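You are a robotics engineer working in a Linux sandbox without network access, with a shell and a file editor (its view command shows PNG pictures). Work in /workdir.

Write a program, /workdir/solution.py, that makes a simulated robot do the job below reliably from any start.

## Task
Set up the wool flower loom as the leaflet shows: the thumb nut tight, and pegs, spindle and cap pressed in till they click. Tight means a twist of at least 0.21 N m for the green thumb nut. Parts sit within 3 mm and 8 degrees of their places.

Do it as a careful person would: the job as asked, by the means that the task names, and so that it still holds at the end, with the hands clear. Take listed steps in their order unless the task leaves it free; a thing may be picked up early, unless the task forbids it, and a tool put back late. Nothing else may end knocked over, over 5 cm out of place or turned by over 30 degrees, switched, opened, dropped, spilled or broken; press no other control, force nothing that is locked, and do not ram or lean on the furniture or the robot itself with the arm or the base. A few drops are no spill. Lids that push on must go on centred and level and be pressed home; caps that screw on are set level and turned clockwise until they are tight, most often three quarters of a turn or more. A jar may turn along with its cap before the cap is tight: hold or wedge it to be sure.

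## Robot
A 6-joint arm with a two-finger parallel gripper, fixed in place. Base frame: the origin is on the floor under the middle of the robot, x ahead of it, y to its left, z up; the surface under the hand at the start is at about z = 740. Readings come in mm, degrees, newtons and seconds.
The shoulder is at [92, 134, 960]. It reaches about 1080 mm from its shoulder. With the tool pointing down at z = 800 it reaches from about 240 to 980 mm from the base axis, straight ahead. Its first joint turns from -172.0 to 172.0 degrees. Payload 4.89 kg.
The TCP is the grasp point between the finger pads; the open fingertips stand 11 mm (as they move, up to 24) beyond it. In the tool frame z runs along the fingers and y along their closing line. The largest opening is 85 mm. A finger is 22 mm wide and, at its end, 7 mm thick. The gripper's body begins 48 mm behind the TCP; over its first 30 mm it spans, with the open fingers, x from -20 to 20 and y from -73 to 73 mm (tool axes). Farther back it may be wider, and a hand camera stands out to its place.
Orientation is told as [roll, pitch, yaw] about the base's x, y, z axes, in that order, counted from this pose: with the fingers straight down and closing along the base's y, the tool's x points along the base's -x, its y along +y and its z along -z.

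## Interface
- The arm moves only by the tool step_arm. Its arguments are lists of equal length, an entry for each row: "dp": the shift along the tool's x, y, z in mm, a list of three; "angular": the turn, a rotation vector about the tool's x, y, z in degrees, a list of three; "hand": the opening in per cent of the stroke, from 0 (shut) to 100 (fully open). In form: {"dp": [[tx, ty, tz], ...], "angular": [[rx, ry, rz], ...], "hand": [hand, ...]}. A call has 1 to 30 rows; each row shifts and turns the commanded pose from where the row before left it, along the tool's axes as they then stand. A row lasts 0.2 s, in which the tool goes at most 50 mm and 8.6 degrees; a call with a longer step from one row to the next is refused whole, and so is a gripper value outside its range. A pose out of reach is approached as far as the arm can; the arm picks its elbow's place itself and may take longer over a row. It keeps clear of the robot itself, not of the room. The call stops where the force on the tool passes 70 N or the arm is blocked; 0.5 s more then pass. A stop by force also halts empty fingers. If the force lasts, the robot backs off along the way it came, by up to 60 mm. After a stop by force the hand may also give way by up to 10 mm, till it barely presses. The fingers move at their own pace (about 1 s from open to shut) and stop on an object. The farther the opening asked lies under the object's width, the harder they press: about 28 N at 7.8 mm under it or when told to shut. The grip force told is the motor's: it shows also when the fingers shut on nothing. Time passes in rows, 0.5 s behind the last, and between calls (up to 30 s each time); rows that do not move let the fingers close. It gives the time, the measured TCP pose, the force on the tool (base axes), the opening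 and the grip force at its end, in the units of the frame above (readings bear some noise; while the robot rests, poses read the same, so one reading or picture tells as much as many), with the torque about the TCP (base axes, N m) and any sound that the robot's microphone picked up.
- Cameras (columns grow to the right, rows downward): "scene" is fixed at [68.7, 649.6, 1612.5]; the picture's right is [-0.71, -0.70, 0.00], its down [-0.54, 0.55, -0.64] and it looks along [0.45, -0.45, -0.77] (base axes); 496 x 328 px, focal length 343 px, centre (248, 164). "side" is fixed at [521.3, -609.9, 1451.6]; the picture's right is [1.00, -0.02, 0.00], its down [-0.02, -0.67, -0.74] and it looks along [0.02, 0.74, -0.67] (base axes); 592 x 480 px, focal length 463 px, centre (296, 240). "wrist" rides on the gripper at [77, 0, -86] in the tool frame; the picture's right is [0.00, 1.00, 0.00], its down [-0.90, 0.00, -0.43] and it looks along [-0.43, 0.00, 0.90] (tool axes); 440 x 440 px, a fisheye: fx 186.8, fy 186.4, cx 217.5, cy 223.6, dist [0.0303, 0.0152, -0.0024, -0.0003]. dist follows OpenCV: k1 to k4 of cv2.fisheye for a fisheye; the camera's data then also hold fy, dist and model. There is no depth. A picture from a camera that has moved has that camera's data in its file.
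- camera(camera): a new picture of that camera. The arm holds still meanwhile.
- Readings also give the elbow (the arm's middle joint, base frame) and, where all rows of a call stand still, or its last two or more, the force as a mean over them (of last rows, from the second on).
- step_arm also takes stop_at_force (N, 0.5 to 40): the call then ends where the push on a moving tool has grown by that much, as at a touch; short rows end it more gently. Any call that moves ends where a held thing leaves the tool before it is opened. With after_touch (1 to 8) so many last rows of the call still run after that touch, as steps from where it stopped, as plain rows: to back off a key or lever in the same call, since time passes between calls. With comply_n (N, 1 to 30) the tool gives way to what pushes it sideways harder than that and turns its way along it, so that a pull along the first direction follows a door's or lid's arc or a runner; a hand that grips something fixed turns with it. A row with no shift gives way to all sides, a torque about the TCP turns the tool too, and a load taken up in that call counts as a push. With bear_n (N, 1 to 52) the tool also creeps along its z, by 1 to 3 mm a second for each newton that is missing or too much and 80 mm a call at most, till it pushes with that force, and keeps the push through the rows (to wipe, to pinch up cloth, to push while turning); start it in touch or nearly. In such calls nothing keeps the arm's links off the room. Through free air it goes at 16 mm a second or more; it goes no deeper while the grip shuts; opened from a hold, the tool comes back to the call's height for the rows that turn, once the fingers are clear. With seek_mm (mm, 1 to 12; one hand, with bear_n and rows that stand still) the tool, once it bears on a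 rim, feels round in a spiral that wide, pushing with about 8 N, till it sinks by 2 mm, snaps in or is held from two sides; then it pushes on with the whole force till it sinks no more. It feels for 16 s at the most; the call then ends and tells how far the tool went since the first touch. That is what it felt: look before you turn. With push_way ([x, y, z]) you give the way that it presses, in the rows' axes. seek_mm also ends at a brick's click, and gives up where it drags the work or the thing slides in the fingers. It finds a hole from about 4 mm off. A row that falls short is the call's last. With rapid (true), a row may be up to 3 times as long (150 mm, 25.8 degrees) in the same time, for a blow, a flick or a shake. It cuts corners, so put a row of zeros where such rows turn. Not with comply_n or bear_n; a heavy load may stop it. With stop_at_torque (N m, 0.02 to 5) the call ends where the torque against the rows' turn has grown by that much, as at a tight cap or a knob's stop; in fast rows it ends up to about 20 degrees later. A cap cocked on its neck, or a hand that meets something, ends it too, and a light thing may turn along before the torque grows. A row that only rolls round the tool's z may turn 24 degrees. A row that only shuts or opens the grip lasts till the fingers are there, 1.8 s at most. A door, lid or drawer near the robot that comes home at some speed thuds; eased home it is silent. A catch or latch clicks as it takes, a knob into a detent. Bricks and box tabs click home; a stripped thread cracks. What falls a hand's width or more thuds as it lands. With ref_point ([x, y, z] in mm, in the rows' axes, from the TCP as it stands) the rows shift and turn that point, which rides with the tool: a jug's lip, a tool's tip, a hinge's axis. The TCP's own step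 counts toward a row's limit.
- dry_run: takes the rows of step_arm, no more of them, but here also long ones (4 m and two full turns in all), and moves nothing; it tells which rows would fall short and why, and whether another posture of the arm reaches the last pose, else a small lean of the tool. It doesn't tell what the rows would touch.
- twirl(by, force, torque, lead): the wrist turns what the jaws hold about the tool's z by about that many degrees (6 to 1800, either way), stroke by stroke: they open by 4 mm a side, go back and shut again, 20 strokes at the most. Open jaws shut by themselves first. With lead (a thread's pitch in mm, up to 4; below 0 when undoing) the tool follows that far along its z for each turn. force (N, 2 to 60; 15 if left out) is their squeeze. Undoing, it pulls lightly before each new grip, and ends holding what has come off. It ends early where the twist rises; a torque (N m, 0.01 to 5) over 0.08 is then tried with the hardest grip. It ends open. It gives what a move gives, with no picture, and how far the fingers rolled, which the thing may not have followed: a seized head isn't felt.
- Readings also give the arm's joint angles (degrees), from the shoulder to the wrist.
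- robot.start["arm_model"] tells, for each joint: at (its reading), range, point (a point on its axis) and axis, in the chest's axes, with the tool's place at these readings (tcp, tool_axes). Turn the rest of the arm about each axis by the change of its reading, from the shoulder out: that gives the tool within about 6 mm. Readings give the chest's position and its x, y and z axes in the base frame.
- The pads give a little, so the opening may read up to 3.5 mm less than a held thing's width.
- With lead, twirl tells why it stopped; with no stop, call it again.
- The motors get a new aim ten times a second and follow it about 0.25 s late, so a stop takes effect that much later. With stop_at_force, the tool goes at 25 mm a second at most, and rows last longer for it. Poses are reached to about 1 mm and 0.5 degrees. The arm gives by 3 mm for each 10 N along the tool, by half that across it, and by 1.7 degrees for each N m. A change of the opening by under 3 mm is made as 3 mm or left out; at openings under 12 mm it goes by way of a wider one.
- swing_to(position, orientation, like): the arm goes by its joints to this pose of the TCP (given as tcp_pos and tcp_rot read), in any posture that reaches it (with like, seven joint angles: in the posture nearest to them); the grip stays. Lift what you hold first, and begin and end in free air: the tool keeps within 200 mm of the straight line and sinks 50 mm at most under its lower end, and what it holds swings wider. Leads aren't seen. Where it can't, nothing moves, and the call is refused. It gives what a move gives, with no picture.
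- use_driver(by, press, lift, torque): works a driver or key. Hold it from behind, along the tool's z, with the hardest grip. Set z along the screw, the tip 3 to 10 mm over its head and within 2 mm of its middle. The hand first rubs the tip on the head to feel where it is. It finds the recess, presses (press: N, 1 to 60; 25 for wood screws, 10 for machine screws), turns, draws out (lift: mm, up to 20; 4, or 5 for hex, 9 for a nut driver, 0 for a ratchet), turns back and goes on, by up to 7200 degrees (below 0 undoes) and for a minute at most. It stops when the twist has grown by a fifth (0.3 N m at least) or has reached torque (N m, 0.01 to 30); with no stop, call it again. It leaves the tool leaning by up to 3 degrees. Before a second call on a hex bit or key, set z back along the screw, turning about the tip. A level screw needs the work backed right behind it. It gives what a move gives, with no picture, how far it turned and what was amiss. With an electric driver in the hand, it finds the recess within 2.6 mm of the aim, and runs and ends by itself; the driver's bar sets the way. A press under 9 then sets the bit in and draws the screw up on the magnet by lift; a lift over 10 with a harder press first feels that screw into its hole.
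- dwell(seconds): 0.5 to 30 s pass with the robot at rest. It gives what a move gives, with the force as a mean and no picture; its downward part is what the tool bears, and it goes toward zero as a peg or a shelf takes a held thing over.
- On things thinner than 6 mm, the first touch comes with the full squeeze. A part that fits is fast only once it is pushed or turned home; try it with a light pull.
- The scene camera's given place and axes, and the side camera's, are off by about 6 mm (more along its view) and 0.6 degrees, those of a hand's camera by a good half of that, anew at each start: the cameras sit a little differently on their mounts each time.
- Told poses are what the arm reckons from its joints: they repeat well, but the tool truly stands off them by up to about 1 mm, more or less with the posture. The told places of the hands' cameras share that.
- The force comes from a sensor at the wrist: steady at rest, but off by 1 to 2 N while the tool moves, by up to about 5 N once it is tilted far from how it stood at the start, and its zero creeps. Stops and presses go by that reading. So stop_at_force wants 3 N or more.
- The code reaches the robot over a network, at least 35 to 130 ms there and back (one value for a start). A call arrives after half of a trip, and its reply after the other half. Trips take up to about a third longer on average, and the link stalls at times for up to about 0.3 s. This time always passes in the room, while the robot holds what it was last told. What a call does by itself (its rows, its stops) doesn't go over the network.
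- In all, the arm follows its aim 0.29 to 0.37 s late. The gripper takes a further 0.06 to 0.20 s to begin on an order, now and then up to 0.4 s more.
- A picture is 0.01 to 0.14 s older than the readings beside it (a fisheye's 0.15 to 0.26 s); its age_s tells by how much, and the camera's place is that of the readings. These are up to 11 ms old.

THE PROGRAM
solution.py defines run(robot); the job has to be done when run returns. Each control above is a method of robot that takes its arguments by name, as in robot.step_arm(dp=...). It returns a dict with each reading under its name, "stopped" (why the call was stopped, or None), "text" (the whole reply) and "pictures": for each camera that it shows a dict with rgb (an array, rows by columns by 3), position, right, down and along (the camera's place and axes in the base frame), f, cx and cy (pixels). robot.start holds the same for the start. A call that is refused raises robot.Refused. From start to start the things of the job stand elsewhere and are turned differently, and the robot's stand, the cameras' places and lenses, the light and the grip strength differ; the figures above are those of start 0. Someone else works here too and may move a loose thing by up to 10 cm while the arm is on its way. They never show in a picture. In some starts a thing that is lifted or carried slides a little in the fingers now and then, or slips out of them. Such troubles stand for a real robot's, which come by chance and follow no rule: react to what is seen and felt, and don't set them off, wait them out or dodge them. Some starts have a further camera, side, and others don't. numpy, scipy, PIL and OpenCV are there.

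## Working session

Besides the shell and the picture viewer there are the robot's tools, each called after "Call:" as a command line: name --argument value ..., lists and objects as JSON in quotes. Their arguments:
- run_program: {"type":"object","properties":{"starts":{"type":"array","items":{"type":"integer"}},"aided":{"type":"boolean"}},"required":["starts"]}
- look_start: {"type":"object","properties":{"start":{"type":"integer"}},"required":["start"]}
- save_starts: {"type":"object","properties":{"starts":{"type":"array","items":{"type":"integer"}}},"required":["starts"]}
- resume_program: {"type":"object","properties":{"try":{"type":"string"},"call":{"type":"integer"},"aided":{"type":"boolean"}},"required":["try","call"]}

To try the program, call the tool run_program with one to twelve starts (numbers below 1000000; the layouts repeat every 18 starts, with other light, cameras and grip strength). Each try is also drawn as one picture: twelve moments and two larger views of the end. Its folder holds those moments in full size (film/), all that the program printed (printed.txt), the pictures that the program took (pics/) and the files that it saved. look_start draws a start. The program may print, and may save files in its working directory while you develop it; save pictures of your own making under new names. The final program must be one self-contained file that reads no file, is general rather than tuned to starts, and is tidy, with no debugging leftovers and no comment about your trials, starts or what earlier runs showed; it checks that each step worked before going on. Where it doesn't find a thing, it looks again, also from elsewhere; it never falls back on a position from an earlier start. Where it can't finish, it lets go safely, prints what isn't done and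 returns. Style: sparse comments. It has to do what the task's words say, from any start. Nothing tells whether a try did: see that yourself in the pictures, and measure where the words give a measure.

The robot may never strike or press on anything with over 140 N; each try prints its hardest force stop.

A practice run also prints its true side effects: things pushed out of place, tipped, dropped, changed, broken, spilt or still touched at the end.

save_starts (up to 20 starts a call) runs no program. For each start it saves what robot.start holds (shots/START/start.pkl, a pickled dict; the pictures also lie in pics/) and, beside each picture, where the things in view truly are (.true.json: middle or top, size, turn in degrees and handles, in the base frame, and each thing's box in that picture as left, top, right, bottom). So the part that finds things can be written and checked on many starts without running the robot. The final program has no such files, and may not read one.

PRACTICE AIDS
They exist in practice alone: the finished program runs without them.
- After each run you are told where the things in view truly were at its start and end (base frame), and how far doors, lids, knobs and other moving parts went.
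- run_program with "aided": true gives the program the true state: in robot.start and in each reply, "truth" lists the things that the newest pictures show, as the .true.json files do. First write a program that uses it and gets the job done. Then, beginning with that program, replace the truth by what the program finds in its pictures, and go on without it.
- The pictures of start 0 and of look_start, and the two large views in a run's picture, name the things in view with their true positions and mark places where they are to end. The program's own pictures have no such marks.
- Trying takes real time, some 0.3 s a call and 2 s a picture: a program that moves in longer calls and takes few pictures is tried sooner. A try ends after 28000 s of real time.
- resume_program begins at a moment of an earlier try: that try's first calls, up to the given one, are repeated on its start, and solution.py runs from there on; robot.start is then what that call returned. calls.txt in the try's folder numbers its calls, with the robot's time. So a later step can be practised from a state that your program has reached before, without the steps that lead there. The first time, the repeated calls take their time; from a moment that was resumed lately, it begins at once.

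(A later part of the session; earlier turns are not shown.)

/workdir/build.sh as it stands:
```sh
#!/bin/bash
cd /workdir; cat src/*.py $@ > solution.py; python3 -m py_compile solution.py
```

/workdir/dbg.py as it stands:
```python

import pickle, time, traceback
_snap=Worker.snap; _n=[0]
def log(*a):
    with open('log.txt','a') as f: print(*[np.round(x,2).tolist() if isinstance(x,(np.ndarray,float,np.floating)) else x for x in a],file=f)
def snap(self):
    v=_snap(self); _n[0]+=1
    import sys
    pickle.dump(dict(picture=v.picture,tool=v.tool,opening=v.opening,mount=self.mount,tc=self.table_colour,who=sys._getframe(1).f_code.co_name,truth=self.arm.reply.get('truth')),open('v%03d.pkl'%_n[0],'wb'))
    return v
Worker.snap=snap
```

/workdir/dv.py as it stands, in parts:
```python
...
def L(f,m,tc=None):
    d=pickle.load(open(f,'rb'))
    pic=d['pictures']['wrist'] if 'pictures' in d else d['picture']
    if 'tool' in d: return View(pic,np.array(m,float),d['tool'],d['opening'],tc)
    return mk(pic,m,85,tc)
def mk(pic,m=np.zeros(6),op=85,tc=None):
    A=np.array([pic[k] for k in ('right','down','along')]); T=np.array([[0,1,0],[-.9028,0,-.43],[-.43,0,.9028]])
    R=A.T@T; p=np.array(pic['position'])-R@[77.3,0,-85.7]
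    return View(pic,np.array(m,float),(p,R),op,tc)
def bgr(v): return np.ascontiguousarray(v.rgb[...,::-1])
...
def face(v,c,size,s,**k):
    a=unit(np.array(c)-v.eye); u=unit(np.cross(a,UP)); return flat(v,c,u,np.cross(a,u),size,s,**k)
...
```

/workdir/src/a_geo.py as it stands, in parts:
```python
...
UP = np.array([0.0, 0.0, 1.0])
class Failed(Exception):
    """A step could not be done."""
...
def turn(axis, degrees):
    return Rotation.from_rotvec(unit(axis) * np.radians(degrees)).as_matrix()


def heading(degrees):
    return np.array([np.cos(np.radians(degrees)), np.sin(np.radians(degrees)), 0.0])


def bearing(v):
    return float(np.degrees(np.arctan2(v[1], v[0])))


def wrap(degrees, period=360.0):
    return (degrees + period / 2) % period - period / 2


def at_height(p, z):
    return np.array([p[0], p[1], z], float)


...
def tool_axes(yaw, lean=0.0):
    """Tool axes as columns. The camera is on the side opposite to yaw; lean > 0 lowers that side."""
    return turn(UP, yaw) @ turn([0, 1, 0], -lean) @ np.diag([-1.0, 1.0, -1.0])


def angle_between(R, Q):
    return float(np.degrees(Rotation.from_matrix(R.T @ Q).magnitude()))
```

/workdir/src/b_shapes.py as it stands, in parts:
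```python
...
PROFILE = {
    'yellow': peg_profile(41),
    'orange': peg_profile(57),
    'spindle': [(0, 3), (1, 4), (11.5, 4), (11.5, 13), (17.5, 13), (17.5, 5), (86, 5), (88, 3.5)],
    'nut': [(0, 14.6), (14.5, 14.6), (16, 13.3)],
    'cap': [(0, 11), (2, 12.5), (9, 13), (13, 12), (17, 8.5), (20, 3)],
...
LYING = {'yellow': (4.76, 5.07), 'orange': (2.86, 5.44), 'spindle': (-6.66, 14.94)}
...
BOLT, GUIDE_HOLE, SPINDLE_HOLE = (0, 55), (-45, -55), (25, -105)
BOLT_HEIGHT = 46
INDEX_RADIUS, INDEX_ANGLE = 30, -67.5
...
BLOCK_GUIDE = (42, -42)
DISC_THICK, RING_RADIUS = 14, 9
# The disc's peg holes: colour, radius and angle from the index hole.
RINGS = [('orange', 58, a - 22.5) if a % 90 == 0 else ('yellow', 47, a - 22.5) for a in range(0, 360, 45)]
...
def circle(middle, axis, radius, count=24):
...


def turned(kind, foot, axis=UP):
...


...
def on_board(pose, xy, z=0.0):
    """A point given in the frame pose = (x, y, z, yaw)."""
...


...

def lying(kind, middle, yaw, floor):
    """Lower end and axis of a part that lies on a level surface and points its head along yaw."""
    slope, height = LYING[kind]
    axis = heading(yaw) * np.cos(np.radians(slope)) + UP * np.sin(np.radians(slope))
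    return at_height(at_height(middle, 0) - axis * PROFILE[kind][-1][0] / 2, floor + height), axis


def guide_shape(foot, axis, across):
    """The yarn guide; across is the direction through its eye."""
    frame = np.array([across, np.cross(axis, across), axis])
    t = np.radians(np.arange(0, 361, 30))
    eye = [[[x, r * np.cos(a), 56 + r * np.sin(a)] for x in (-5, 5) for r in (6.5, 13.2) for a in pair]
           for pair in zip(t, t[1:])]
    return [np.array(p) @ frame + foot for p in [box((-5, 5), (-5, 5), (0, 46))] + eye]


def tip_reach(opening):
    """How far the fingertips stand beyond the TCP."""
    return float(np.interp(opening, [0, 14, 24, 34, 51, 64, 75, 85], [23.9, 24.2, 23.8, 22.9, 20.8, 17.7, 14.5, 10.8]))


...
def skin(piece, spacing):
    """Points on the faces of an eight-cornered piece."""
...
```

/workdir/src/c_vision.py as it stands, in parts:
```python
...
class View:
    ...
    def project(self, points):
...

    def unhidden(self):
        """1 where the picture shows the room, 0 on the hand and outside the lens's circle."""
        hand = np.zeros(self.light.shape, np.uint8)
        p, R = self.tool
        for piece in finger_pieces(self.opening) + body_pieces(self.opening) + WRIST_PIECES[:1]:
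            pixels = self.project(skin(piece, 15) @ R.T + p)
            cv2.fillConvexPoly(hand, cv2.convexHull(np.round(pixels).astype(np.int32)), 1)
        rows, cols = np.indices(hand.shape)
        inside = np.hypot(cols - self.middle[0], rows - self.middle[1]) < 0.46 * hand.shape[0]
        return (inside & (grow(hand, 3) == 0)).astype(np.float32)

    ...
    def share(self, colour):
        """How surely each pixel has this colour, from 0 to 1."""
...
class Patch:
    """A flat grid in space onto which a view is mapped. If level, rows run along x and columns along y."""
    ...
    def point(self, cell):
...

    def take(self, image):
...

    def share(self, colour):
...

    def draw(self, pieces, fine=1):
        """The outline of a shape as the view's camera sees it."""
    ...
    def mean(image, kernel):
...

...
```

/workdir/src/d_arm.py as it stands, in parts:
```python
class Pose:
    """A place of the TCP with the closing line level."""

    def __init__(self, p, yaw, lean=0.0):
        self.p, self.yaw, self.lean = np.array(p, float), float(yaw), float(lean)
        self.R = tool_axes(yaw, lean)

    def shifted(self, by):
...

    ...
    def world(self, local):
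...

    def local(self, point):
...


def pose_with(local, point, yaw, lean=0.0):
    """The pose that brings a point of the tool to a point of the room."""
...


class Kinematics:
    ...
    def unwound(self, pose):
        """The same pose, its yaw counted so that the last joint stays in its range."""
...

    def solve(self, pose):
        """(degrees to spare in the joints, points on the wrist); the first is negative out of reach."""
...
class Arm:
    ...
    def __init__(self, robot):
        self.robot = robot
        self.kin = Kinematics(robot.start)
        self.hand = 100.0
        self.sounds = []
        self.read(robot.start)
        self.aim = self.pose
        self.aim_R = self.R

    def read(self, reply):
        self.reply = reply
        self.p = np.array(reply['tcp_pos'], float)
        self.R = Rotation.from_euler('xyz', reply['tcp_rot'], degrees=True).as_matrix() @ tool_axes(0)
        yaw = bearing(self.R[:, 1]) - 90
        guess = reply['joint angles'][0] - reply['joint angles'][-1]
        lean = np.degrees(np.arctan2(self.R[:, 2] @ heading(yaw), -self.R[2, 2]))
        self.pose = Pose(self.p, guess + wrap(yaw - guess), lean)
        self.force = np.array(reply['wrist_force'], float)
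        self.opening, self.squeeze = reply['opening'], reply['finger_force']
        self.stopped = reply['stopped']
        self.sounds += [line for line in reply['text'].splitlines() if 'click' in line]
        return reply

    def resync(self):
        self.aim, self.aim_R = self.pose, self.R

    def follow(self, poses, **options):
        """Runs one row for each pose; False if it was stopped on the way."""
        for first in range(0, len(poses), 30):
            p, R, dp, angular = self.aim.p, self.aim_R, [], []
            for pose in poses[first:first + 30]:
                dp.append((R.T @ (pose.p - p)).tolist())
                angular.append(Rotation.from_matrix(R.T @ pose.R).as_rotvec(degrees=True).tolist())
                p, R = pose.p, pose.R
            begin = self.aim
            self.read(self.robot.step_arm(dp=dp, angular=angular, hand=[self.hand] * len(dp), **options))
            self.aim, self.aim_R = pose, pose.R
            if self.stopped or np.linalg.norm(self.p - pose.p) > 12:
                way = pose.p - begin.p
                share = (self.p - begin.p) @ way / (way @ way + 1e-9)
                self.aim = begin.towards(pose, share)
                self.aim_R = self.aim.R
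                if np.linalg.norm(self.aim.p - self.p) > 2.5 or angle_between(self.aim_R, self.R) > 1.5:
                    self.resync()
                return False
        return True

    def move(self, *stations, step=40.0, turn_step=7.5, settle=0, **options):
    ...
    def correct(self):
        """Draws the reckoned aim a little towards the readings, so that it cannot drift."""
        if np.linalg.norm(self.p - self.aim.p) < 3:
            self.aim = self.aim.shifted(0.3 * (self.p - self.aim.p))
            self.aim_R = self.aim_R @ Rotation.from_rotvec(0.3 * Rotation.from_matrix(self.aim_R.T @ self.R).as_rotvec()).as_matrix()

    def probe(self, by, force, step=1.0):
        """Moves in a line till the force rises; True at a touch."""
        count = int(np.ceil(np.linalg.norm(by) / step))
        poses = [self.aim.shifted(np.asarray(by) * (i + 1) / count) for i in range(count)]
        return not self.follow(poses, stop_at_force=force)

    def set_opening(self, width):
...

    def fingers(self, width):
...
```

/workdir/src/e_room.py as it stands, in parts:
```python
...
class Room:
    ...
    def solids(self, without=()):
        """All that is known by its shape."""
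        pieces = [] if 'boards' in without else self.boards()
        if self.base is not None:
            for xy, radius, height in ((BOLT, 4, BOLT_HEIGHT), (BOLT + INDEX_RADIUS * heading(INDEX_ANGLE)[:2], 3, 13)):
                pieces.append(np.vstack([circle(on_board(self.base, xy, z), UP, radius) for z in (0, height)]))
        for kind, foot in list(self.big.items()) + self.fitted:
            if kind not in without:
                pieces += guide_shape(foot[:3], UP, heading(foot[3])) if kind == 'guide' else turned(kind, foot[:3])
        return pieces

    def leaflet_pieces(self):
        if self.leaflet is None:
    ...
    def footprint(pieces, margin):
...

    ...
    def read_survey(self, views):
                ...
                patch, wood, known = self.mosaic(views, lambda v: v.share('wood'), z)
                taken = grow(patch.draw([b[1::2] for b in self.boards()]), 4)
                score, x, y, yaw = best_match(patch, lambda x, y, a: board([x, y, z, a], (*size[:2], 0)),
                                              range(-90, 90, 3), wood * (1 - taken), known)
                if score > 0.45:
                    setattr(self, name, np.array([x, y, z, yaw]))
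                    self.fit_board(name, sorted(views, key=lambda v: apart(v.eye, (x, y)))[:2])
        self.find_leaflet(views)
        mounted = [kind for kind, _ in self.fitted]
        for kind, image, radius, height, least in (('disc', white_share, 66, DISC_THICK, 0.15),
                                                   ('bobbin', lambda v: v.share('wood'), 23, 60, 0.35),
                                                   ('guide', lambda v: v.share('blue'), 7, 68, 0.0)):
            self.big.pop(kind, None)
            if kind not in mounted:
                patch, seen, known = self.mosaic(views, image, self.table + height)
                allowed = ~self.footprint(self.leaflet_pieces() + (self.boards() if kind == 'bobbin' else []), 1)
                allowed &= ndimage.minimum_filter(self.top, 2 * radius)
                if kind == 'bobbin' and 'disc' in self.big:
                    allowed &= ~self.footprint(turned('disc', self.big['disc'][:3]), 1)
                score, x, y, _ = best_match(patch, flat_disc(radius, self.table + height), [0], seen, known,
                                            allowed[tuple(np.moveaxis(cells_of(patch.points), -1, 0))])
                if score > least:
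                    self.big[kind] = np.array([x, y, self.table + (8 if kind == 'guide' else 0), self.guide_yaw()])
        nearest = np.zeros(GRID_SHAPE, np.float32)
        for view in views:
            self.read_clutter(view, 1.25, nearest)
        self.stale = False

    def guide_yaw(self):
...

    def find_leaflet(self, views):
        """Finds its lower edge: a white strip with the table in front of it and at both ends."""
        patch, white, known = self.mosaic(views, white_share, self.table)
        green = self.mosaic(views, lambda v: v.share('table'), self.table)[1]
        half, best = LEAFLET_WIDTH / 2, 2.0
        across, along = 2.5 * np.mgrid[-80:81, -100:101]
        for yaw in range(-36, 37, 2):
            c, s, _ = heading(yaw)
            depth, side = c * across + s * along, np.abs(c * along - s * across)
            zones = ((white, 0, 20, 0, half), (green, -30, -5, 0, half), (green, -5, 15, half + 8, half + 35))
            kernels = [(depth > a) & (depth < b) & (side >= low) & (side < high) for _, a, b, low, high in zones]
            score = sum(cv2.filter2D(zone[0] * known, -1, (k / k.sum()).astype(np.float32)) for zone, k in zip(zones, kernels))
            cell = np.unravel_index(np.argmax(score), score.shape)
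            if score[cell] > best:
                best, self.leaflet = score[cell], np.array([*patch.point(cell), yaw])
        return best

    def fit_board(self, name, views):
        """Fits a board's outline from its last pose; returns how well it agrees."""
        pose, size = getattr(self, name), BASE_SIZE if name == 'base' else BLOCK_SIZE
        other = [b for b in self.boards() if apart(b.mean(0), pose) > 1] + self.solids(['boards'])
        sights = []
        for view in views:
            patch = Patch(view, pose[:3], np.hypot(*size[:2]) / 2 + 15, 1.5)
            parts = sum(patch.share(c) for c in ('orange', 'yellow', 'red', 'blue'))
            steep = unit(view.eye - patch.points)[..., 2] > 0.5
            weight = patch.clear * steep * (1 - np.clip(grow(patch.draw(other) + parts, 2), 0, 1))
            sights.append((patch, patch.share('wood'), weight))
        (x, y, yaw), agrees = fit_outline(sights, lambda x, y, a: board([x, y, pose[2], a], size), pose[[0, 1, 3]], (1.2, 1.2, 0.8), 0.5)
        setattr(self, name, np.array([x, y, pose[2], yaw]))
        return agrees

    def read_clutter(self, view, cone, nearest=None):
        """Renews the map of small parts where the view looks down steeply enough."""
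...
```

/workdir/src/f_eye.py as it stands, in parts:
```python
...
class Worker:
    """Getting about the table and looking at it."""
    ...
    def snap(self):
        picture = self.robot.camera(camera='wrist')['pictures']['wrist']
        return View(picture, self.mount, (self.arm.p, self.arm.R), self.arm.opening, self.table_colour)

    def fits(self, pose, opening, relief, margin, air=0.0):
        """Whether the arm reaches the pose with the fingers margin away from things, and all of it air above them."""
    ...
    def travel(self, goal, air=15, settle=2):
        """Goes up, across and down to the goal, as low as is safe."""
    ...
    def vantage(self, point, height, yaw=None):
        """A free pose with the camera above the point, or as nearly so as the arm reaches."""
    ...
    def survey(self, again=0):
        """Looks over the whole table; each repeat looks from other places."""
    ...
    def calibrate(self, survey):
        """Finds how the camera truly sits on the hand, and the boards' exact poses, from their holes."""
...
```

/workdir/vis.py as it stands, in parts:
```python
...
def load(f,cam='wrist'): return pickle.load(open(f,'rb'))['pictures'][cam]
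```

View /workdir/v/a.png

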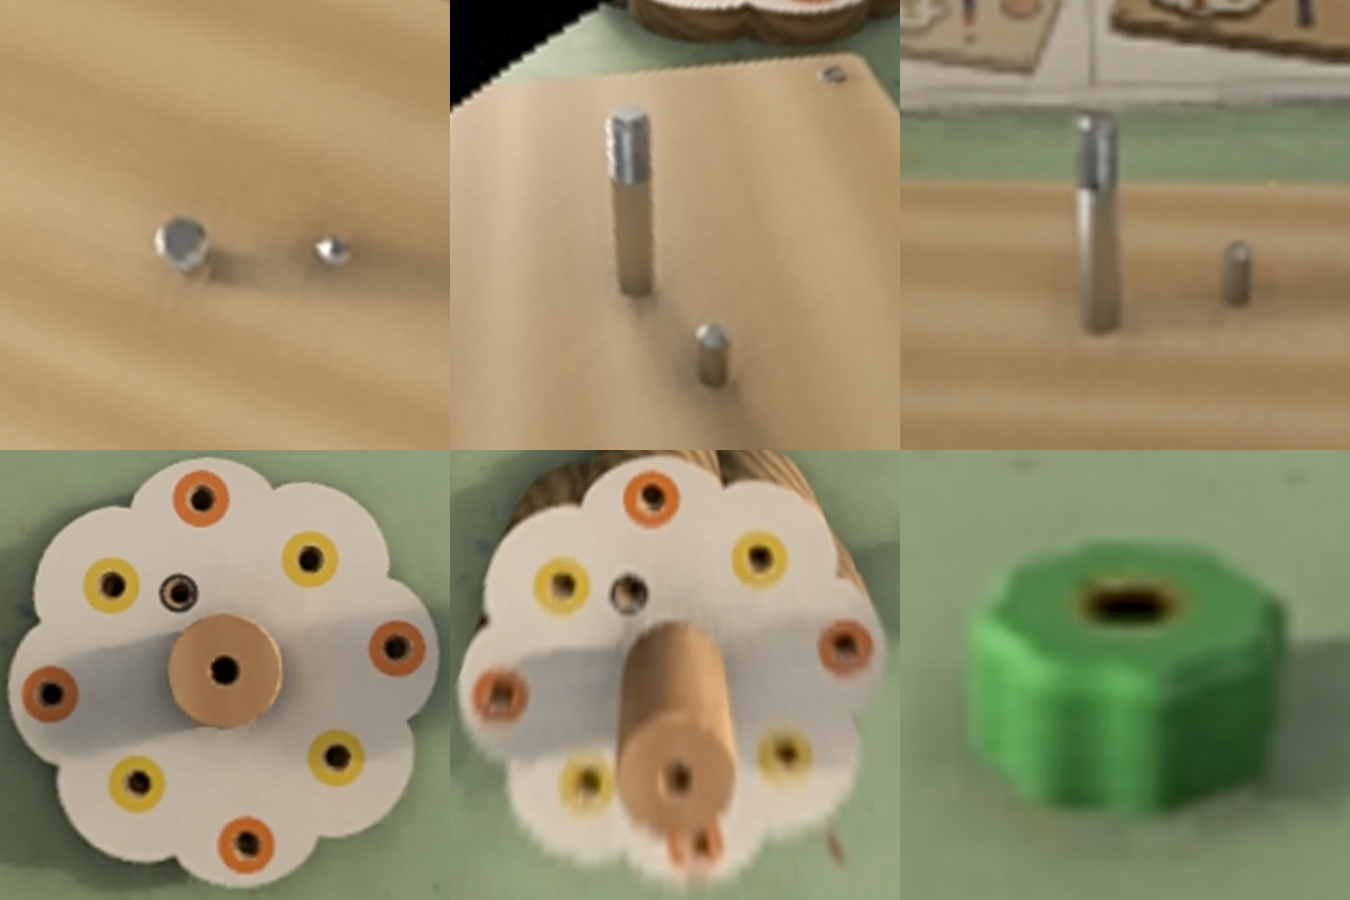

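```bash
cd /workdir; python3 - <<'E'
s=open('src/b_shapes.py').read()
old=s[s.index("def lying(kind"):s.index("def guide_shape")]
s=s.replace(old,'')
s=s.replace('''def tip_reach(opening):''','''class Part:
    """A part's lower end and axis; across points to the disc's index hole, or through the guide's eye."""

    def __init__(self, kind, foot, axis=UP, across=(1.0, 0.0, 0.0)):
        self.kind = kind
        self.foot, self.axis, self.across = (np.array(v, float) for v in (foot, axis, across))
        self.length = GUIDE_LENGTH if kind == 'guide' else PROFILE[kind][-1][0]

    def at(self, along):
        return self.foot + along * self.axis

    def shape(self):
        if self.kind == 'guide':
            return guide_shape(self.foot, self.axis, self.across)
        return turned(self.kind, self.foot, self.axis)

    def moved(self, shift, rotation=np.eye(3), about=0.0):
        """Shifted, and turned about a point on its axis."""
        axis = rotation @ self.axis
        return Part(self.kind, self.at(about) + shift - about * axis, axis, rotation @ self.across)

    def in_tool(self, pose):
        return Part(self.kind, pose.local(self.foot), self.axis @ pose.R, self.across @ pose.R)

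    def in_room(self, pose):
        return Part(self.kind, pose.world(self.foot), pose.R @ self.axis, pose.R @ self.across)

    def ring(self, radius, angle):
        """A place on the disc's face."""
        return self.at(DISC_THICK) + radius * turn(self.axis, angle) @ self.across


def lying(kind, x, y, yaw, floor):
    """A part that lies on a level surface with its middle at x, y and points its head along yaw."""
    slope, height = LYING[kind]
    axis = heading(yaw) * np.cos(np.radians(slope)) + UP * np.sin(np.radians(slope))
    foot = at_height([x, y] - axis[:2] * PROFILE[kind][-1][0] / 2, floor + height)
    return Part(kind, foot, axis, heading(yaw + 90))


def tip_reach(opening):''')
s=s.replace("DISC_THICK, RING_RADIUS = 14, 9","DISC_THICK, GUIDE_LENGTH = 14, 69")
open('src/b_shapes.py','w').write(s)

s=open('src/d_arm.py').read()
s=s.replace('''        self.aim = self.pose
        self.aim_R = self.R
''','''        self.aim = self.pose
''')
s=s.replace('''        self.R = Rotation.from_euler('xyz', reply['tcp_rot'], degrees=True).as_matrix() @ tool_axes(0)
        yaw = bearing(self.R[:, 1]) - 90''','''        R = Rotation.from_euler('xyz', reply['tcp_rot'], degrees=True).as_matrix() @ tool_axes(0)
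        yaw = bearing(R[:, 1]) - 90''')
s=s.replace('''np.arctan2(self.R[:, 2] @ heading(yaw), -self.R[2, 2]))
        self.pose = Pose(self.p, guess + wrap(yaw - guess), lean)''','''np.arctan2(R[:, 2] @ heading(yaw), -R[2, 2]))
        self.pose = Pose(self.p, guess + wrap(yaw - guess), lean, R)''')
s=s.replace('''    def __init__(self, p, yaw, lean=0.0):
        self.p, self.yaw, self.lean = np.array(p, float), float(yaw), float(lean)
        self.R = tool_axes(yaw, lean)
''','''    def __init__(self, p, yaw, lean=0.0, R=None):
        self.p, self.yaw, self.lean = np.array(p, float), float(yaw), float(lean)
        self.R = tool_axes(yaw, lean) if R is None else R
''')
s=s.replace("self.aim, self.aim_R = self.pose, self.R","self.aim = self.pose")
s=s.replace("self.aim.p, self.aim_R, [], []","self.aim.p, self.aim.R, [], []")
s=s.replace("self.aim, self.aim_R = pose, pose.R","self.aim = pose")
s=s.replace("                self.aim_R = self.aim.R\n","")
s=s.replace("angle_between(self.aim_R, self.R)","angle_between(self.aim.R, self.pose.R)")
old=s[s.index("            self.aim = self.aim.shifted(0.3"):s.index("    def probe")]
s=s.replace(old,'''            aim = self.aim
            twist = Rotation.from_rotvec(0.3 * Rotation.from_matrix(aim.R.T @ self.pose.R).as_rotvec())
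            self.aim = Pose(aim.p + 0.3 * (self.p - aim.p), aim.yaw, aim.lean, aim.R @ twist.as_matrix())

''')
open('src/d_arm.py','w').write(s)

s=open('src/c_vision.py').read()
s=s.replace("        p, R = self.tool\n","").replace("skin(piece, 15) @ R.T + p","self.tool.world(skin(piece, 15))")
s+='''

def colour_spot(view, colour, near, radius, hole=0.0):
    """The middle of a round mark of this colour, or None."""
    patch = Patch(view, near, radius + 9, 0.4)
    seen, spot = patch.share(colour), np.asarray(near, float)
    for _ in range(4):
        off = np.linalg.norm(patch.points - spot, axis=-1)
        weight = np.maximum(seen, off < hole) * (off < radius + 3)
        spot = np.tensordot(weight, patch.points, 2) / (weight.sum() + 1e-9)
    filled = seen[(off > hole) & (off < radius - 1.2)]
    if not filled.size or np.percentile(filled, 10) < 0.4 or patch.clear[off < radius + 1].min() < 0.5:
        return None
    return spot


def fit_rings(view, disc, slack):
    """The disc's pose from its coloured rings; slack is how far it may be off in x, y, z and about them."""
    def posed(x):
        return disc.moved(x[:3], Rotation.from_rotvec(np.radians(x[3:])).as_matrix(), DISC_THICK)

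    def misfit(x):
        errors = [(view.project(posed(x).ring(radius, angle)) - pixel) / 0.3 for radius, angle, pixel in marks]
        return np.concatenate(errors + [x / slack])

    x = np.zeros(6)
    for _ in range(2):
        spots = [(radius, angle, colour_spot(view, colour, posed(x).ring(radius, angle), 9, 6))
                 for colour, radius, angle in RINGS]
        marks = [(radius, angle, view.project(spot)) for radius, angle, spot in spots if spot is not None]
        if len(marks) < 3:
            return None
        x = least_squares(misfit, x, loss='soft_l1').x
    return posed(x) if np.median(np.abs(misfit(x)[:-6])) < 2 else None


def find_disc(view, near, search):
    """Tries all turns of the ring pattern round near; the dark index hole picks one of the four that fit."""
    level = near + DISC_THICK * UP
    patch = Patch(view, level, search + 72, 1.5)
    colours = {c: patch.share(c) * patch.clear for c in ('orange', 'yellow')}
    allowed = np.linalg.norm(patch.points - level, axis=-1) <= search
    best = (0.3, None, 0)
    for yaw in range(0, 90, 3):
        score = 0
        for colour, seen in colours.items():
            kernel = patch.draw([circle(level + r * heading(yaw + a), UP, 9) for c, r, a in RINGS if c == colour])
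            score = score + cv2.filter2D(seen, -1, kernel / kernel.sum() / 2, borderType=cv2.BORDER_CONSTANT) * allowed
        if score.max() > best[0]:
            best = (score.max(), patch.point(np.unravel_index(np.argmax(score), score.shape)), yaw)
    if best[1] is None:
        return None
    disc = fit_rings(view, Part('disc', best[1] - DISC_THICK * UP, UP, heading(best[2])), [5, 5, 0.01, 0.01, 0.01, 5])
    if disc is None:
        return None
    darkness = []
    for angle in range(0, 360, 90):
        spot = Patch(view, disc.ring(INDEX_RADIUS, angle), 4, 0.5)
        hidden = spot.draw(disc.shape()[1:]).mean() > 0.3 or spot.clear.min() < 0.5
        light = spot.take(view.light)
        darkness.append(0 if hidden else 1 - np.percentile(light, 25) / np.percentile(patch.take(view.light), 90))
    order = np.argsort(darkness)
    if darkness[order[-1]] < darkness[order[-2]] + 0.15 or darkness[order[-1]] < 0.6:
        return None
    return disc.moved(np.zeros(3), turn(UP, 90 * order[-1]))
'''
open('src/c_vision.py','w').write(s)

s=open('src/e_room.py').read()
old=s[s.index("        for kind, foot in list(self.big.items())"):s.index("        return pieces\n\n    def leaflet")]
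s=s.replace(old,'''        for part in list(self.big.values()) + self.fitted:
            if part.kind not in without:
                pieces += part.shape()
''')
s=s.replace("mounted = [kind for kind, _ in self.fitted]","mounted = [part.kind for part in self.fitted]")
s=s.replace("self.footprint(turned('disc', self.big['disc'][:3]), 1)","self.footprint(self.big['disc'].shape(), 1)")
s=s.replace("self.big[kind] = np.array([x, y, self.table + (8 if kind == 'guide' else 0), self.guide_yaw()])","foot = [x, y, self.table + (8 if kind == 'guide' else 0)]\n                    self.big[kind] = Part(kind, foot, UP, heading(self.guide_yaw()))")
s=s.replace("        return best\n\n    def fit_board","\n    def fit_board")
open('src/e_room.py','w').write(s)
s=open('src/f_eye.py').read()
s=s.replace("(self.arm.p, self.arm.R), self.arm.opening","self.arm.pose, self.arm.opening")
open('src/f_eye.py','w').write(s)
s=open('dbg.py').read()
s=s.replace("tool=v.tool,","tool=(v.tool.p,v.tool.R),")
open('dbg.py','w').write(s)
s=open('dv.py').read()
s=s.replace("d['tool'],d['opening']","PT(*d['tool']),d['opening']").replace("(p,R),op,tc","PT(p,R),op,tc")
s+='''def PT(p,R):
    yaw=bearing(R[:,1])-90
    return Pose(p,yaw,np.degrees(np.arctan2(R[:,2]@heading(yaw),-R[2,2])),R)
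'''
open('dv.py','w').write(s)
E
cat > t1.py <<'E'
from lib import *
import time
m=[-2.36,2.34,-4.66,.56,-.34,.19]
for n in ('disc0','disc1'):
    v=L(f'runs/004_start3/{n}.pkl',m); t=time.time(); d=find_disc(v,np.array([670,550,740.]),30); print(time.time()-t)
    if d: 
        print(d.foot,bearing(d.across))
        e=fit_rings(v,d,[5,5,5,5,5,5]); print(e.foot,e.axis,bearing(e.across))
        for c,r,a in RINGS:
            s=colour_spot(v,c,e.ring(r,a),9,6)
            if s is not None: print(c,np.linalg.norm(s-e.at(14)).round(2),wrap(bearing(s-e.at(14))-bearing(e.across)-a).__round__(2))
v=L(f'runs/004_start3/base0.pkl',m)
print(colour_spot(v,'grey',np.array([605,355,807.]),4))
E
python3 t1.py
```

```text
0.1915903091430664
[678.96 560.53 740.  ] -150.04826322400191
[679.01 560.52 739.7 ] [-0.01  0.    1.  ] -150.04771893629072
orange 57.97 -0.02
yellow 46.9 0.07
orange 58.16 -0.02
yellow 46.97 -0.05
orange 57.92 0.01
yellow 47.02 -0.02
orange 58.05 0.04
yellow 47.02 -0.02
0.14504027366638184
[602.48 354.05 807.  ]
```

```bash
cd /workdir; cat > src/g_hand.py <<'E'


# Upright parts: their width where they are gripped, and how far above their foot the fingertips go.
UPRIGHT_GRIP = {'disc': (34, 16.5), 'nut': (30, 3), 'cap': (26, 2.5), 'bobbin': (48, 28), 'guide': (10, 44)}


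class Grip:
    def __init__(self, pose, opening, width):
        self.pose, self.opening, self.width = pose, opening, width


class Handler(Worker):
    """Finding, taking and setting down single parts."""

    held = None

    def look(self, point, height=150, yaw=None):
        self.arm.set_opening(85)
        self.travel(self.vantage(point, height, yaw))
        view = self.snap()
        self.room.read_clutter(view, 0.85)
        return view

    def holding(self):
        return self.held.in_room(self.arm.pose)

    def hold(self, part):
        self.held = None if part is None else part.in_tool(self.arm.pose)
        self.load = np.zeros((0, 3)) if part is None else np.vstack(self.held.shape())

    def upright_pose(self, foot, yaw):
        """The pose in which the held part stands upright with its lower end at foot."""
        lean = np.degrees(np.arctan2(-self.held.axis[0], -self.held.axis[2]))
        return self.arm.kin.unwound(pose_with(self.held.foot, foot, yaw, lean))

    def upright_grips(self, part, yaws, leans=(0, 8, 16, 24, 32)):
        width, height = UPRIGHT_GRIP[part.kind]
        relief = self.room.relief([part.kind], part.shape())
        for lean in leans:
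            for play, margin in ((16, 4), (10, 3), (6, 1.5)):
                for yaw in yaws:
                    tips = part.at(height) + 11 * np.sin(np.radians(lean)) * UP - 7 * UP * (1 - np.cos(np.radians(lean)))
                    pose = pose_with([0, 0, tip_reach(width) - 7], tips + 7 * UP, yaw, lean)
                    pose = self.arm.kin.unwound(pose)
                    if self.fits(pose, width + play, relief, margin) and self.arm.kin.solve(pose.shifted(70 * UP))[0] > 0:
                        yield Grip(pose, width + play, width)

    def take(self, part, grip, touch=False):
        arm = self.arm
        arm.set_opening(grip.opening)
        relief = self.room.relief()
        rise = next(h for h in range(10, 200, 5) if self.fits(grip.pose.shifted(h * UP), grip.opening, relief, 12, 7))
        self.travel(grip.pose.shifted(rise * UP), air=6)
        if arm.probe(grip.pose.p + 3 * touch * UP - arm.aim.p, 6, 3):
            raise Failed('the hand met something on its way down')
        if touch:
            if not arm.probe(-8 * UP, 4):
                raise Failed('no touch')
            log('touch', arm.p - grip.pose.p, arm.force)
            arm.move(arm.aim.shifted(1.0 * UP))
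        arm.settle(arm.aim if touch else grip.pose)
        arm.fingers(0)
        log('gripped', part.kind, arm.opening, arm.squeeze, arm.force, arm.p - grip.pose.p)
        self.hold(part)
        self.room.big.pop(part.kind, None)
        self.room.labels[self.room.footprint(part.shape(), 3)] = 0
        arm.move(arm.aim.shifted(rise * UP), step=10, settle=2)
        log('lifted', arm.opening, arm.squeeze, arm.force)
E
python3 - <<'E'
s=open('/workdir/src/d_arm.py').read()
s=s.replace('''    def probe(self''','''    def settle(self, goal):
        """Goes to a pose close by, making up for what the joints fall short."""
        self.move(goal, step=5, settle=2)
        for _ in range(2):
            error = goal.p - self.p
            if np.linalg.norm(error) < 0.35:
                break
            self.follow([self.aim.shifted(np.clip(error, -1.5, 1.5))] * 2)

    def probe(self''')
open('/workdir/src/d_arm.py','w').write(s)
E
cat > dbg.py <<'E'

import pickle, time, traceback, sys
_snap=Worker.snap; _n=[0]; _calls=[0]
def _f(x):
    if isinstance(x,Part): return (x.kind,_f(x.foot),np.round(x.axis,3).tolist(),round(bearing(x.across),1))
    if isinstance(x,Pose): return (_f(x.p),round(x.yaw,1),round(x.lean,1))
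    return np.round(x,2).tolist() if isinstance(x,(np.ndarray,float,np.floating)) else x
def log(*a):
    with open('log.txt','a') as f: print('[%d]'%_calls[0],*[_f(x) for x in a],file=f)
def snap(self):
    v=_snap(self); _n[0]+=1
    pickle.dump(dict(picture=v.picture,tool=(v.tool.p,v.tool.R),opening=v.opening,mount=self.mount,tc=self.table_colour,who=sys._getframe(1).f_code.co_name,held=getattr(self,'held',None) and vars(self.held),table=self.room.table,base=self.room.base,block=self.room.block,call=_calls[0]),open('v%03d.pkl'%_n[0],'wb'))
    log('snap',_n[0],sys._getframe(1).f_code.co_name)
    return v
Worker.snap=snap
class Spy:
    def __init__(s,robot): s.r=robot; s.start=robot.start; s.Refused=robot.Refused
    def __getattr__(s,name):
        def call(**k):
            rep=getattr(s.r,name)(**k); _calls[0]+=1
            with open('replies.txt','a') as f: print('[%d]'%_calls[0],name,{a:b for a,b in k.items() if a not in('dp','angular','hand')},len(k.get('dp',[])),k.get('hand',[0])[-1],'|',rep['text'].replace('\n',' | ') if name!='camera' else '',file=f)
            return rep
        return call
def _plain(o):
    if isinstance(o,(Part,Pose,Room,Kinematics,Arm)): return ('@',type(o).__name__,{k:_plain(v) for k,v in vars(o).items() if k not in('robot','reply')})
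    if isinstance(o,dict): return {k:_plain(v) for k,v in o.items()}
    if isinstance(o,list): return [_plain(v) for v in o]
    return o
def _rich(o):
    if isinstance(o,tuple) and len(o)==3 and isinstance(o[0],str) and o[0]=='@':
        x=object.__new__(globals()[o[1]]); vars(x).update({k:_rich(v) for k,v in o[2].items()}); return x
    if isinstance(o,dict): return {k:_rich(v) for k,v in o.items()}
    if isinstance(o,list): return [_rich(v) for v in o]
    return o
def keep(w,name):
    import gzip
    pickle.dump((_calls[0],{k:_plain(v) for k,v in vars(w).items() if k!='robot'}),gzip.open(name+'.state','wb',1)); log('STATE',name,'call',_calls[0])
def restore(cls,robot,path):
    import gzip
    _calls[0],d=pickle.load(gzip.open(path,'rb')); w=object.__new__(cls); vars(w).update({k:_rich(v) for k,v in d.items()})
    w.robot=w.arm.robot=robot; return w
E
cat > x2.py <<'E'
def run(robot):
    w=Handler(Spy(robot)); arm=w.arm; room=w.room
    s=w.survey(); w.calibrate(s); log(w.mount,room.base,room.block,room.table); room.table=740.; room.base[2]=762; room.block[2]=760
    keep(w,'cal')
    bolt=on_board(room.base,BOLT,BOLT_HEIGHT)
    for yaw in (0,90,-90):
        v=w.look(bolt,190,yaw); b=colour_spot(v,'grey',bolt,4); log('bolt',bolt,b)
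    bolt=b
    v=w.look(room.big['disc'].foot,165); d=find_disc(v,room.big['disc'].foot,25); log(d)
    want=room.base[3]+INDEX_ANGLE; twist=wrap(want-bearing(d.across))
    out=bearing(d.foot)
    g=next(w.upright_grips(d,[out-twist/2+k for k in (0,30,-30,60,-60)])); log(g.pose,g.opening)
    w.take(d,g)
    v=w.snap(); e=fit_rings(v,w.holding(),[3,3,3,5,5,3]); log('believed',w.holding(),'seen',e)
    yaw=arm.pose.yaw+wrap(want-bearing(w.holding().across))
    w.travel(w.upright_pose(bolt+8*UP,yaw),air=5)
    v=w.snap(); e=fit_rings(v,w.holding(),[3,3,3,5,5,3]); log('believed',w.holding(),'seen',e)
    arm.settle(w.upright_pose(bolt+3*UP,yaw)); log(w.holding(),bolt)
    keep(w,'over')
    t=arm.probe(-UP*12,4); log(t,w.holding(),arm.force)
    if not t:
        t=arm.probe(-UP*45,6,1.5); log(t,w.holding(),arm.force)
    w.snap()
    keep(w,'down')
E
./build.sh dbg.py x2.py
```

```text
(no output)
```

Call:
run_program --starts '[3]'

```text
start 3: the program ran to its end; ended at 88 s after 51 calls; force stops 0; side effects: loom disc is still touched; picture: runs/010_start3/film.png
truly, at the start (base frame, mm): white petal disc middle [680.0, 561.0, 755.0], turned -173.0 degrees; orange wool bobbin middle [655.0, 738.0, 770.0], turned -140.0 degrees; blue yarn guide middle [637.0, -10.0, 782.0], turned -90.0 degrees; green thumb nut middle [456.0, 657.0, 748.0], turned -123.0 degrees; orange loom peg middle [621.0, -178.0, 747.0], turned 122.0 degrees; orange loom peg middle [465.0, 358.0, 747.0], turned -147.0 degrees; orange loom peg middle [662.0, -60.0, 747.0], turned -54.0 degrees; orange loom peg middle [714.0, -2.0, 747.0], turned 40.0 degrees; yellow loom peg middle [460.0, 154.0, 747.0], turned 105.0 degrees; yellow loom peg middle [482.0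, 8.0, 747.0], turned 43.0 degrees; yellow loom peg middle [698.0, 294.0, 747.0], turned -17.0 degrees; yellow loom peg middle [700.0, -81.0, 747.0], turned 57.0 degrees; wooden spindle middle [469.0, 272.0, 750.0], turned 89.0 degrees; red spindle cap middle [418.0, -65.0, 750.0], turned 95.0 degrees; peg block middle [595.0, 32.0, 750.0], turned -90.0 degrees; leaflet middle [925.0, 287.0, 873.0], turned -82.0 degrees
truly, at the end (base frame, mm): white petal disc middle [604.0, 356.0, 819.0], turned -90.0 degrees; orange wool bobbin middle [655.0, 738.0, 770.0], turned -140.0 degrees; blue yarn guide middle [637.0, -10.0, 782.0], turned -90.0 degrees; green thumb nut middle [456.0, 657.0, 748.0], turned -123.0 degrees; orange loom peg middle [621.0, -178.0, 747.0], turned 122.0 degrees; orange loom peg middle [465.0, 358.0, 747.0], turned -147.0 degrees; orange loom peg middle [662.0, -60.0, 747.0], turned -54.0 degrees; orange loom peg middle [714.0, -2.0, 747.0], turned 40.0 degrees; yellow loom peg middle [460.0, 154.0, 747.0], turned 105.0 degrees; yellow loom peg middle [482.0, 8.0, 747.0], turned 43.0 degrees; yellow loom peg middle [698.0, 294.0, 747.0], turned -17.0 degrees; yellow loom peg middle [700.0, -81.0, 747.0], turned 57.0 degrees; wooden spindle middle [469.0, 272.0, 750.0], turned 89.0 degrees; red spindle cap middle [418.0, -65.0, 750.0], turned 95.0 degrees; leaflet middle [925.0, 287.0, 873.0], turned -82.0 degrees; peg block middle [595.0, 32.0, 750.0], turned -90.0 degrees
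```

```bash
cd /workdir; grep -v snap runs/010_start3/log.txt; tail -8 runs/010_start3/replies.txt | cut -c1-700
```

```text
[28] [-2.94, 3.76, -4.38, 0.28, -0.41, 0.07] [604.23, 299.81, 761.17, 0.0] [594.17, 32.01, 759.17, 0.03] 739.17
[28] STATE cal call 28
[30] bolt [604.23, 354.81, 808.0] [604.52, 354.68, 808.0]
[32] bolt [604.23, 354.81, 808.0] [604.34, 354.54, 808.0]
[34] bolt [604.23, 354.81, 808.0] [604.39, 354.46, 808.0]
[36] ('disc', [679.6, 559.91, 740.0], [-0.0, -0.0, 1.0], -150.1)
[36] ([679.6, 559.91, 779.4], -1.8, 0.0) 50
[42] gripped disc 33.7 37.6 [0.1, 0.3, 0.4] [0.1, 0.79, -0.2]
[43] lifted 33.7 37.7 [0.1, 0.6, -1.6]
[44] believed ('disc', [679.61, 559.78, 760.0], [-0.0, -0.002, 1.0], -150.1) seen ('disc', [679.38, 561.02, 759.39], [0.003, -0.001, 1.0], -150.1)
[46] believed ('disc', [604.57, 354.27, 816.3], [-0.005, 0.001, 1.0], -67.4) seen ('disc', [603.23, 354.44, 815.41], [-0.009, 0.013, 1.0], -67.5)
[49] ('disc', [604.18, 355.04, 810.7], [-0.005, -0.001, 1.0], -67.4) [604.39, 354.46, 808.0]
[49] STATE over call 49
[50] True ('disc', [604.95, 355.13, 804.51], [-0.007, -0.001, 1.0], -67.4) [0.7, -0.2, 0.1]
[51] STATE down call 51
[44] camera {'camera': 'wrist'} 0 0 | 
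[45] step_arm {} 19 0.0 | time_s: 82.1 | tcp_pos: [603.6, 354.5, 855.5] | tcp_rot: [-0.1, 0.0, 80.8] | wrist_force: [0.2, 0.3, -1.2] | mean force: [-0.05, 0.07, -1.43] | wrist_torque: [-0.05, 0.05, 0.0] | opening: 33.7 | finger_force: 38.0 | joint angles: [21.2, 30.6, 0.0, 95.1, 125.7, 90.0, -59.6] | elbow: [259.0, 85.1, 1326.0] | joints allow a turn about the tool's z of: [230.0, -110.0] | chest position: [-0.1, 0.2, 960.0] | chest axes: [[1.0, 0.0, 0.0], [0.0, 1.0, 0.0], [0.0, 0.0, 1.0]]
[46] camera {'camera': 'wrist'} 0 0 | 
[47] step_arm {} 4 0.0 | time_s: 83.7 | tcp_pos: [603.7, 354.4, 850.5] | tcp_rot: [-0.1, -0.1, 80.8] | wrist_force: [0.1, 0.6, -1.2] | mean force: [0.22, 0.37, -1.2] | wrist_torque: [-0.09, 0.02, 0.02] | opening: 33.7 | finger_force: 37.6 | joint angles: [21.2, 30.9, 0.0, 95.4, 126.5, 90.0, -59.6] | elbow: [261.0, 85.0, 1325.1] | joints allow a turn about the tool's z of: [230.0, -110.0] | chest position: [-0.1, 0.2, 960.0] | chest axes: [[1.0, 0.0, 0.0], [0.0, 1.0, 0.0], [0.0, 0.0, 1.0]]
[48] step_arm {} 2 0.0 | time_s: 84.8 | tcp_pos: [603.7, 354.4, 850.5] | tcp_rot: [-0.1, -0.1, 80.8] | wrist_force: [0.3, 0.4, -1.2] | wrist_torque: [-0.06, 0.04, 0.02] | opening: 33.7 | finger_force: 37.5 | joint angles: [21.2, 30.9, 0.0, 95.4, 126.5, 90.0, -59.6] | elbow: [261.0, 85.0, 1325.1] | joints allow a turn about the tool's z of: [230.0, -110.0] | chest position: [-0.1, 0.2, 960.0] | chest axes: [[1.0, 0.0, 0.0], [0.0, 1.0, 0.0], [0.0, 0.0, 1.0]]
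[49] step_arm {} 2 0.0 | time_s: 85.8 | tcp_pos: [603.2, 355.2, 849.9] | tcp_rot: [-0.1, -0.1, 80.8] | wrist_force: [-0.1, 0.4, -1.4] | wrist_torque: [-0.08, -0.01, 0.01] | opening: 33.7 | finger_force: 37.9 | joint angles: [21.3, 31.0, 0.0, 95.4, 126.5, 90.0, -59.5] | elbow: [261.1, 85.9, 1323.9] | joints allow a turn about the tool's z of: [230.0, -110.0] | chest position: [-0.1, 0.2, 960.0] | chest axes: [[1.0, 0.0, 0.0], [0.0, 1.0, 0.0], [0.0, 0.0, 1.0]]
[50] step_arm {'stop_at_force': 4} 12 0.0 | time_s: 88.4 | tcp_pos: [603.9, 355.3, 843.7] | tcp_rot: [-0.2, -0.1, 80.8] | wrist_force: [0.7, -0.2, 0.1] | wrist_torque: [-0.05, -0.05, 0.01] | opening: 33.7 | finger_force: 38.0 | joint angles: [21.3, 31.5, 0.0, 95.6, 127.3, 90.0, -59.5] | elbow: [265.0, 87.0, 1322.1] | joints allow a turn about the tool's z of: [230.0, -110.0] | chest position: [-0.1, 0.2, 960.0] | chest axes: [[1.0, 0.0, 0.0], [0.0, 1.0, 0.0], [0.0, 0.0, 1.0]] | stopped in row 10: the force on the tool changed by as much as was asked; the commanded pose now lies on the row's line, as far along as the tool got
[51] camera {'camera': 'wrist'} 0 0 | 
```

```bash
cd /workdir; cat > x2.py <<'E'
def run(robot):
    w=restore(Handler,Spy(robot),'/workdir/runs/010_start3/down.state'); arm=w.arm; room=w.room
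    r=arm.read(w.robot.step_arm(dp=[[0,0,0]]*5,angular=[[0,0,0]]*5,hand=[0]*5,bear_n=10,seek_mm=4)); log(w.holding(),arm.force)
    arm.resync()
    for i in range(3):
        t=arm.probe(-UP*28,7,1.); log(t,w.holding(),arm.force)
    v=w.snap(); log(fit_rings(v,w.holding(),[3,3,3,5,5,3]))
    print(sorted(r))
E
./build.sh dbg.py x2.py
cat > rep.sh <<'E'
#!/bin/bash
# rep.sh run from to : compact replies
sed -n "${2:-1},${3:-9999}p" /workdir/runs/$1/replies.txt | sed -E 's/\| (joint angles|elbow|chest position|chest axes|joints allow a turn about the tool.s z of): [^|]*//g; s/; the commanded pose now lies on the row.s line, as far along as the tool got//; s/the force on the tool changed by as much as was asked/TOUCH/; s/wrist_//g; s/tcp_//g; s/time_s: //; s/finger_force/ff/'
E
chmod +x rep.sh
```

```text
(no output)
```

Call:
resume_program --try "010_start3" --call 51

```text
start 3: the program ran to its end; ended at 97 s after 5 calls; force stops 0; side effects: loom disc is still touched; picture: runs/011_start3/film.png
truly, at the start (base frame, mm): white petal disc middle [680.0, 561.0, 755.0], turned -173.0 degrees; orange wool bobbin middle [655.0, 738.0, 770.0], turned -140.0 degrees; blue yarn guide middle [637.0, -10.0, 782.0], turned -90.0 degrees; green thumb nut middle [456.0, 657.0, 748.0], turned -123.0 degrees; orange loom peg middle [621.0, -178.0, 747.0], turned 122.0 degrees; orange loom peg middle [465.0, 358.0, 747.0], turned -147.0 degrees; orange loom peg middle [662.0, -60.0, 747.0], turned -54.0 degrees; orange loom peg middle [714.0, -2.0, 747.0], turned 40.0 degrees; yellow loom peg middle [460.0, 154.0, 747.0], turned 105.0 degrees; yellow loom peg middle [482.0, 8.0, 747.0], turned 43.0 degrees; yellow loom peg middle [698.0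, 294.0, 747.0], turned -17.0 degrees; yellow loom peg middle [700.0, -81.0, 747.0], turned 57.0 degrees; wooden spindle middle [469.0, 272.0, 750.0], turned 89.0 degrees; red spindle cap middle [418.0, -65.0, 750.0], turned 95.0 degrees; peg block middle [595.0, 32.0, 750.0], turned -90.0 degrees; leaflet middle [925.0, 287.0, 873.0], turned -82.0 degrees
truly, at the end (base frame, mm): white petal disc middle [605.0, 355.0, 777.0], turned -90.0 degrees; orange wool bobbin middle [655.0, 738.0, 770.0], turned -140.0 degrees; blue yarn guide middle [637.0, -10.0, 782.0], turned -90.0 degrees; green thumb nut middle [456.0, 657.0, 748.0], turned -123.0 degrees; orange loom peg middle [621.0, -178.0, 747.0], turned 122.0 degrees; orange loom peg middle [465.0, 358.0, 747.0], turned -147.0 degrees; orange loom peg middle [662.0, -60.0, 747.0], turned -54.0 degrees; orange loom peg middle [714.0, -2.0, 747.0], turned 40.0 degrees; yellow loom peg middle [460.0, 154.0, 747.0], turned 105.0 degrees; yellow loom peg middle [482.0, 8.0, 747.0], turned 43.0 degrees; yellow loom peg middle [698.0, 294.0, 747.0], turned -17.0 degrees; yellow loom peg middle [700.0, -81.0, 747.0], turned 57.0 degrees; wooden spindle middle [469.0, 272.0, 750.0], turned 89.0 degrees; red spindle cap middle [418.0, -65.0, 750.0], turned 95.0 degrees; leaflet middle [925.0, 287.0, 873.0], turned -82.0 degrees; peg block middle [595.0, 32.0, 750.0], turned -90.0 degrees
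['chest axes', 'chest position', 'elbow', 'finger_force', 'joint angles', "joints allow a turn about the tool's z of", 'mean force', 'opening', 'pictures', 'stopped', 'stopped in row 5', 'tcp_pos', 'tcp_rot', 'text', 'the tool went since the first touch', 'time_s', 'wrist_force', 'wrist_torque']
```

```bash
cd /workdir; cat runs/011_start3/log.txt; ./rep.sh 011_start3; cat runs/011_start3/printed.txt | head; ls runs/011_start3
```

```text
[52] ('disc', [605.8, 354.61, 761.9], [-0.001, -0.005, 1.0], -67.3) [0.4, 0.3, -0.7]
[53] True ('disc', [605.97, 354.6, 761.9], [-0.003, -0.005, 1.0], -67.3) [-0.6, 0.1, 0.4]
[54] True ('disc', [606.07, 354.6, 761.9], [-0.003, -0.005, 1.0], -67.3) [0.1, 0.0, -0.2]
[55] True ('disc', [606.17, 354.6, 761.9], [-0.003, -0.005, 1.0], -67.3) [-0.3, 0.4, 0.3]
[56] snap 1 run
[56] ('disc', [604.86, 354.06, 761.21], [-0.006, 0.02, 1.0], -67.6)
[52] step_arm {'bear_n': 10, 'seek_mm': 4} 5 0 | 93.0 | pos: [605.0, 354.6, 801.1] | rot: [0.2, -0.3, 80.9] | force: [0.4, 0.3, -0.7] | mean force: [0.93, 0.33, 1.8] | torque: [-0.06, 0.05, 0.02] | opening: 33.7 | ff: 37.9 | the tool went since the first touch: [1.0, -0.3, -42.2] | stopped in row 5: it sank and bears again, or is held from two sides; the commanded pose is now the measured one
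[53] step_arm {'stop_at_force': 7} 28 0.0 | 94.4 | pos: [605.1, 354.6, 801.1] | rot: [0.1, -0.3, 80.9] | force: [-0.6, 0.1, 0.4] | torque: [0.01, -0.08, 0.03] | opening: 33.7 | ff: 38.1 | stopped in row 4: TOUCH
[54] step_arm {'stop_at_force': 7} 28 0.0 | 95.9 | pos: [605.2, 354.6, 801.1] | rot: [0.1, -0.3, 80.9] | force: [0.1, 0.0, -0.2] | torque: [-0.04, -0.15, 0.0] | opening: 33.7 | ff: 38.1 | stopped in row 5: TOUCH
[55] step_arm {'stop_at_force': 7} 28 0.0 | 97.4 | pos: [605.3, 354.6, 801.1] | rot: [0.1, -0.3, 80.9] | force: [-0.3, 0.4, 0.3] | torque: [-0.09, -0.13, 0.02] | opening: 33.7 | ff: 38.0 | stopped in row 4: TOUCH
[56] camera {'camera': 'wrist'} 0 0 | 
['chest axes', 'chest position', 'elbow', 'finger_force', 'joint angles', "joints allow a turn about the tool's z of", 'mean force', 'opening', 'pictures', 'stopped', 'stopped in row 5', 'tcp_pos', 'tcp_rot', 'text', 'the tool went since the first touch', 'time_s', 'wrist_force', 'wrist_torque']
calls.txt
film
film.png
log.txt
pics
printed.txt
replies.txt
solution.py
v001.pkl
```

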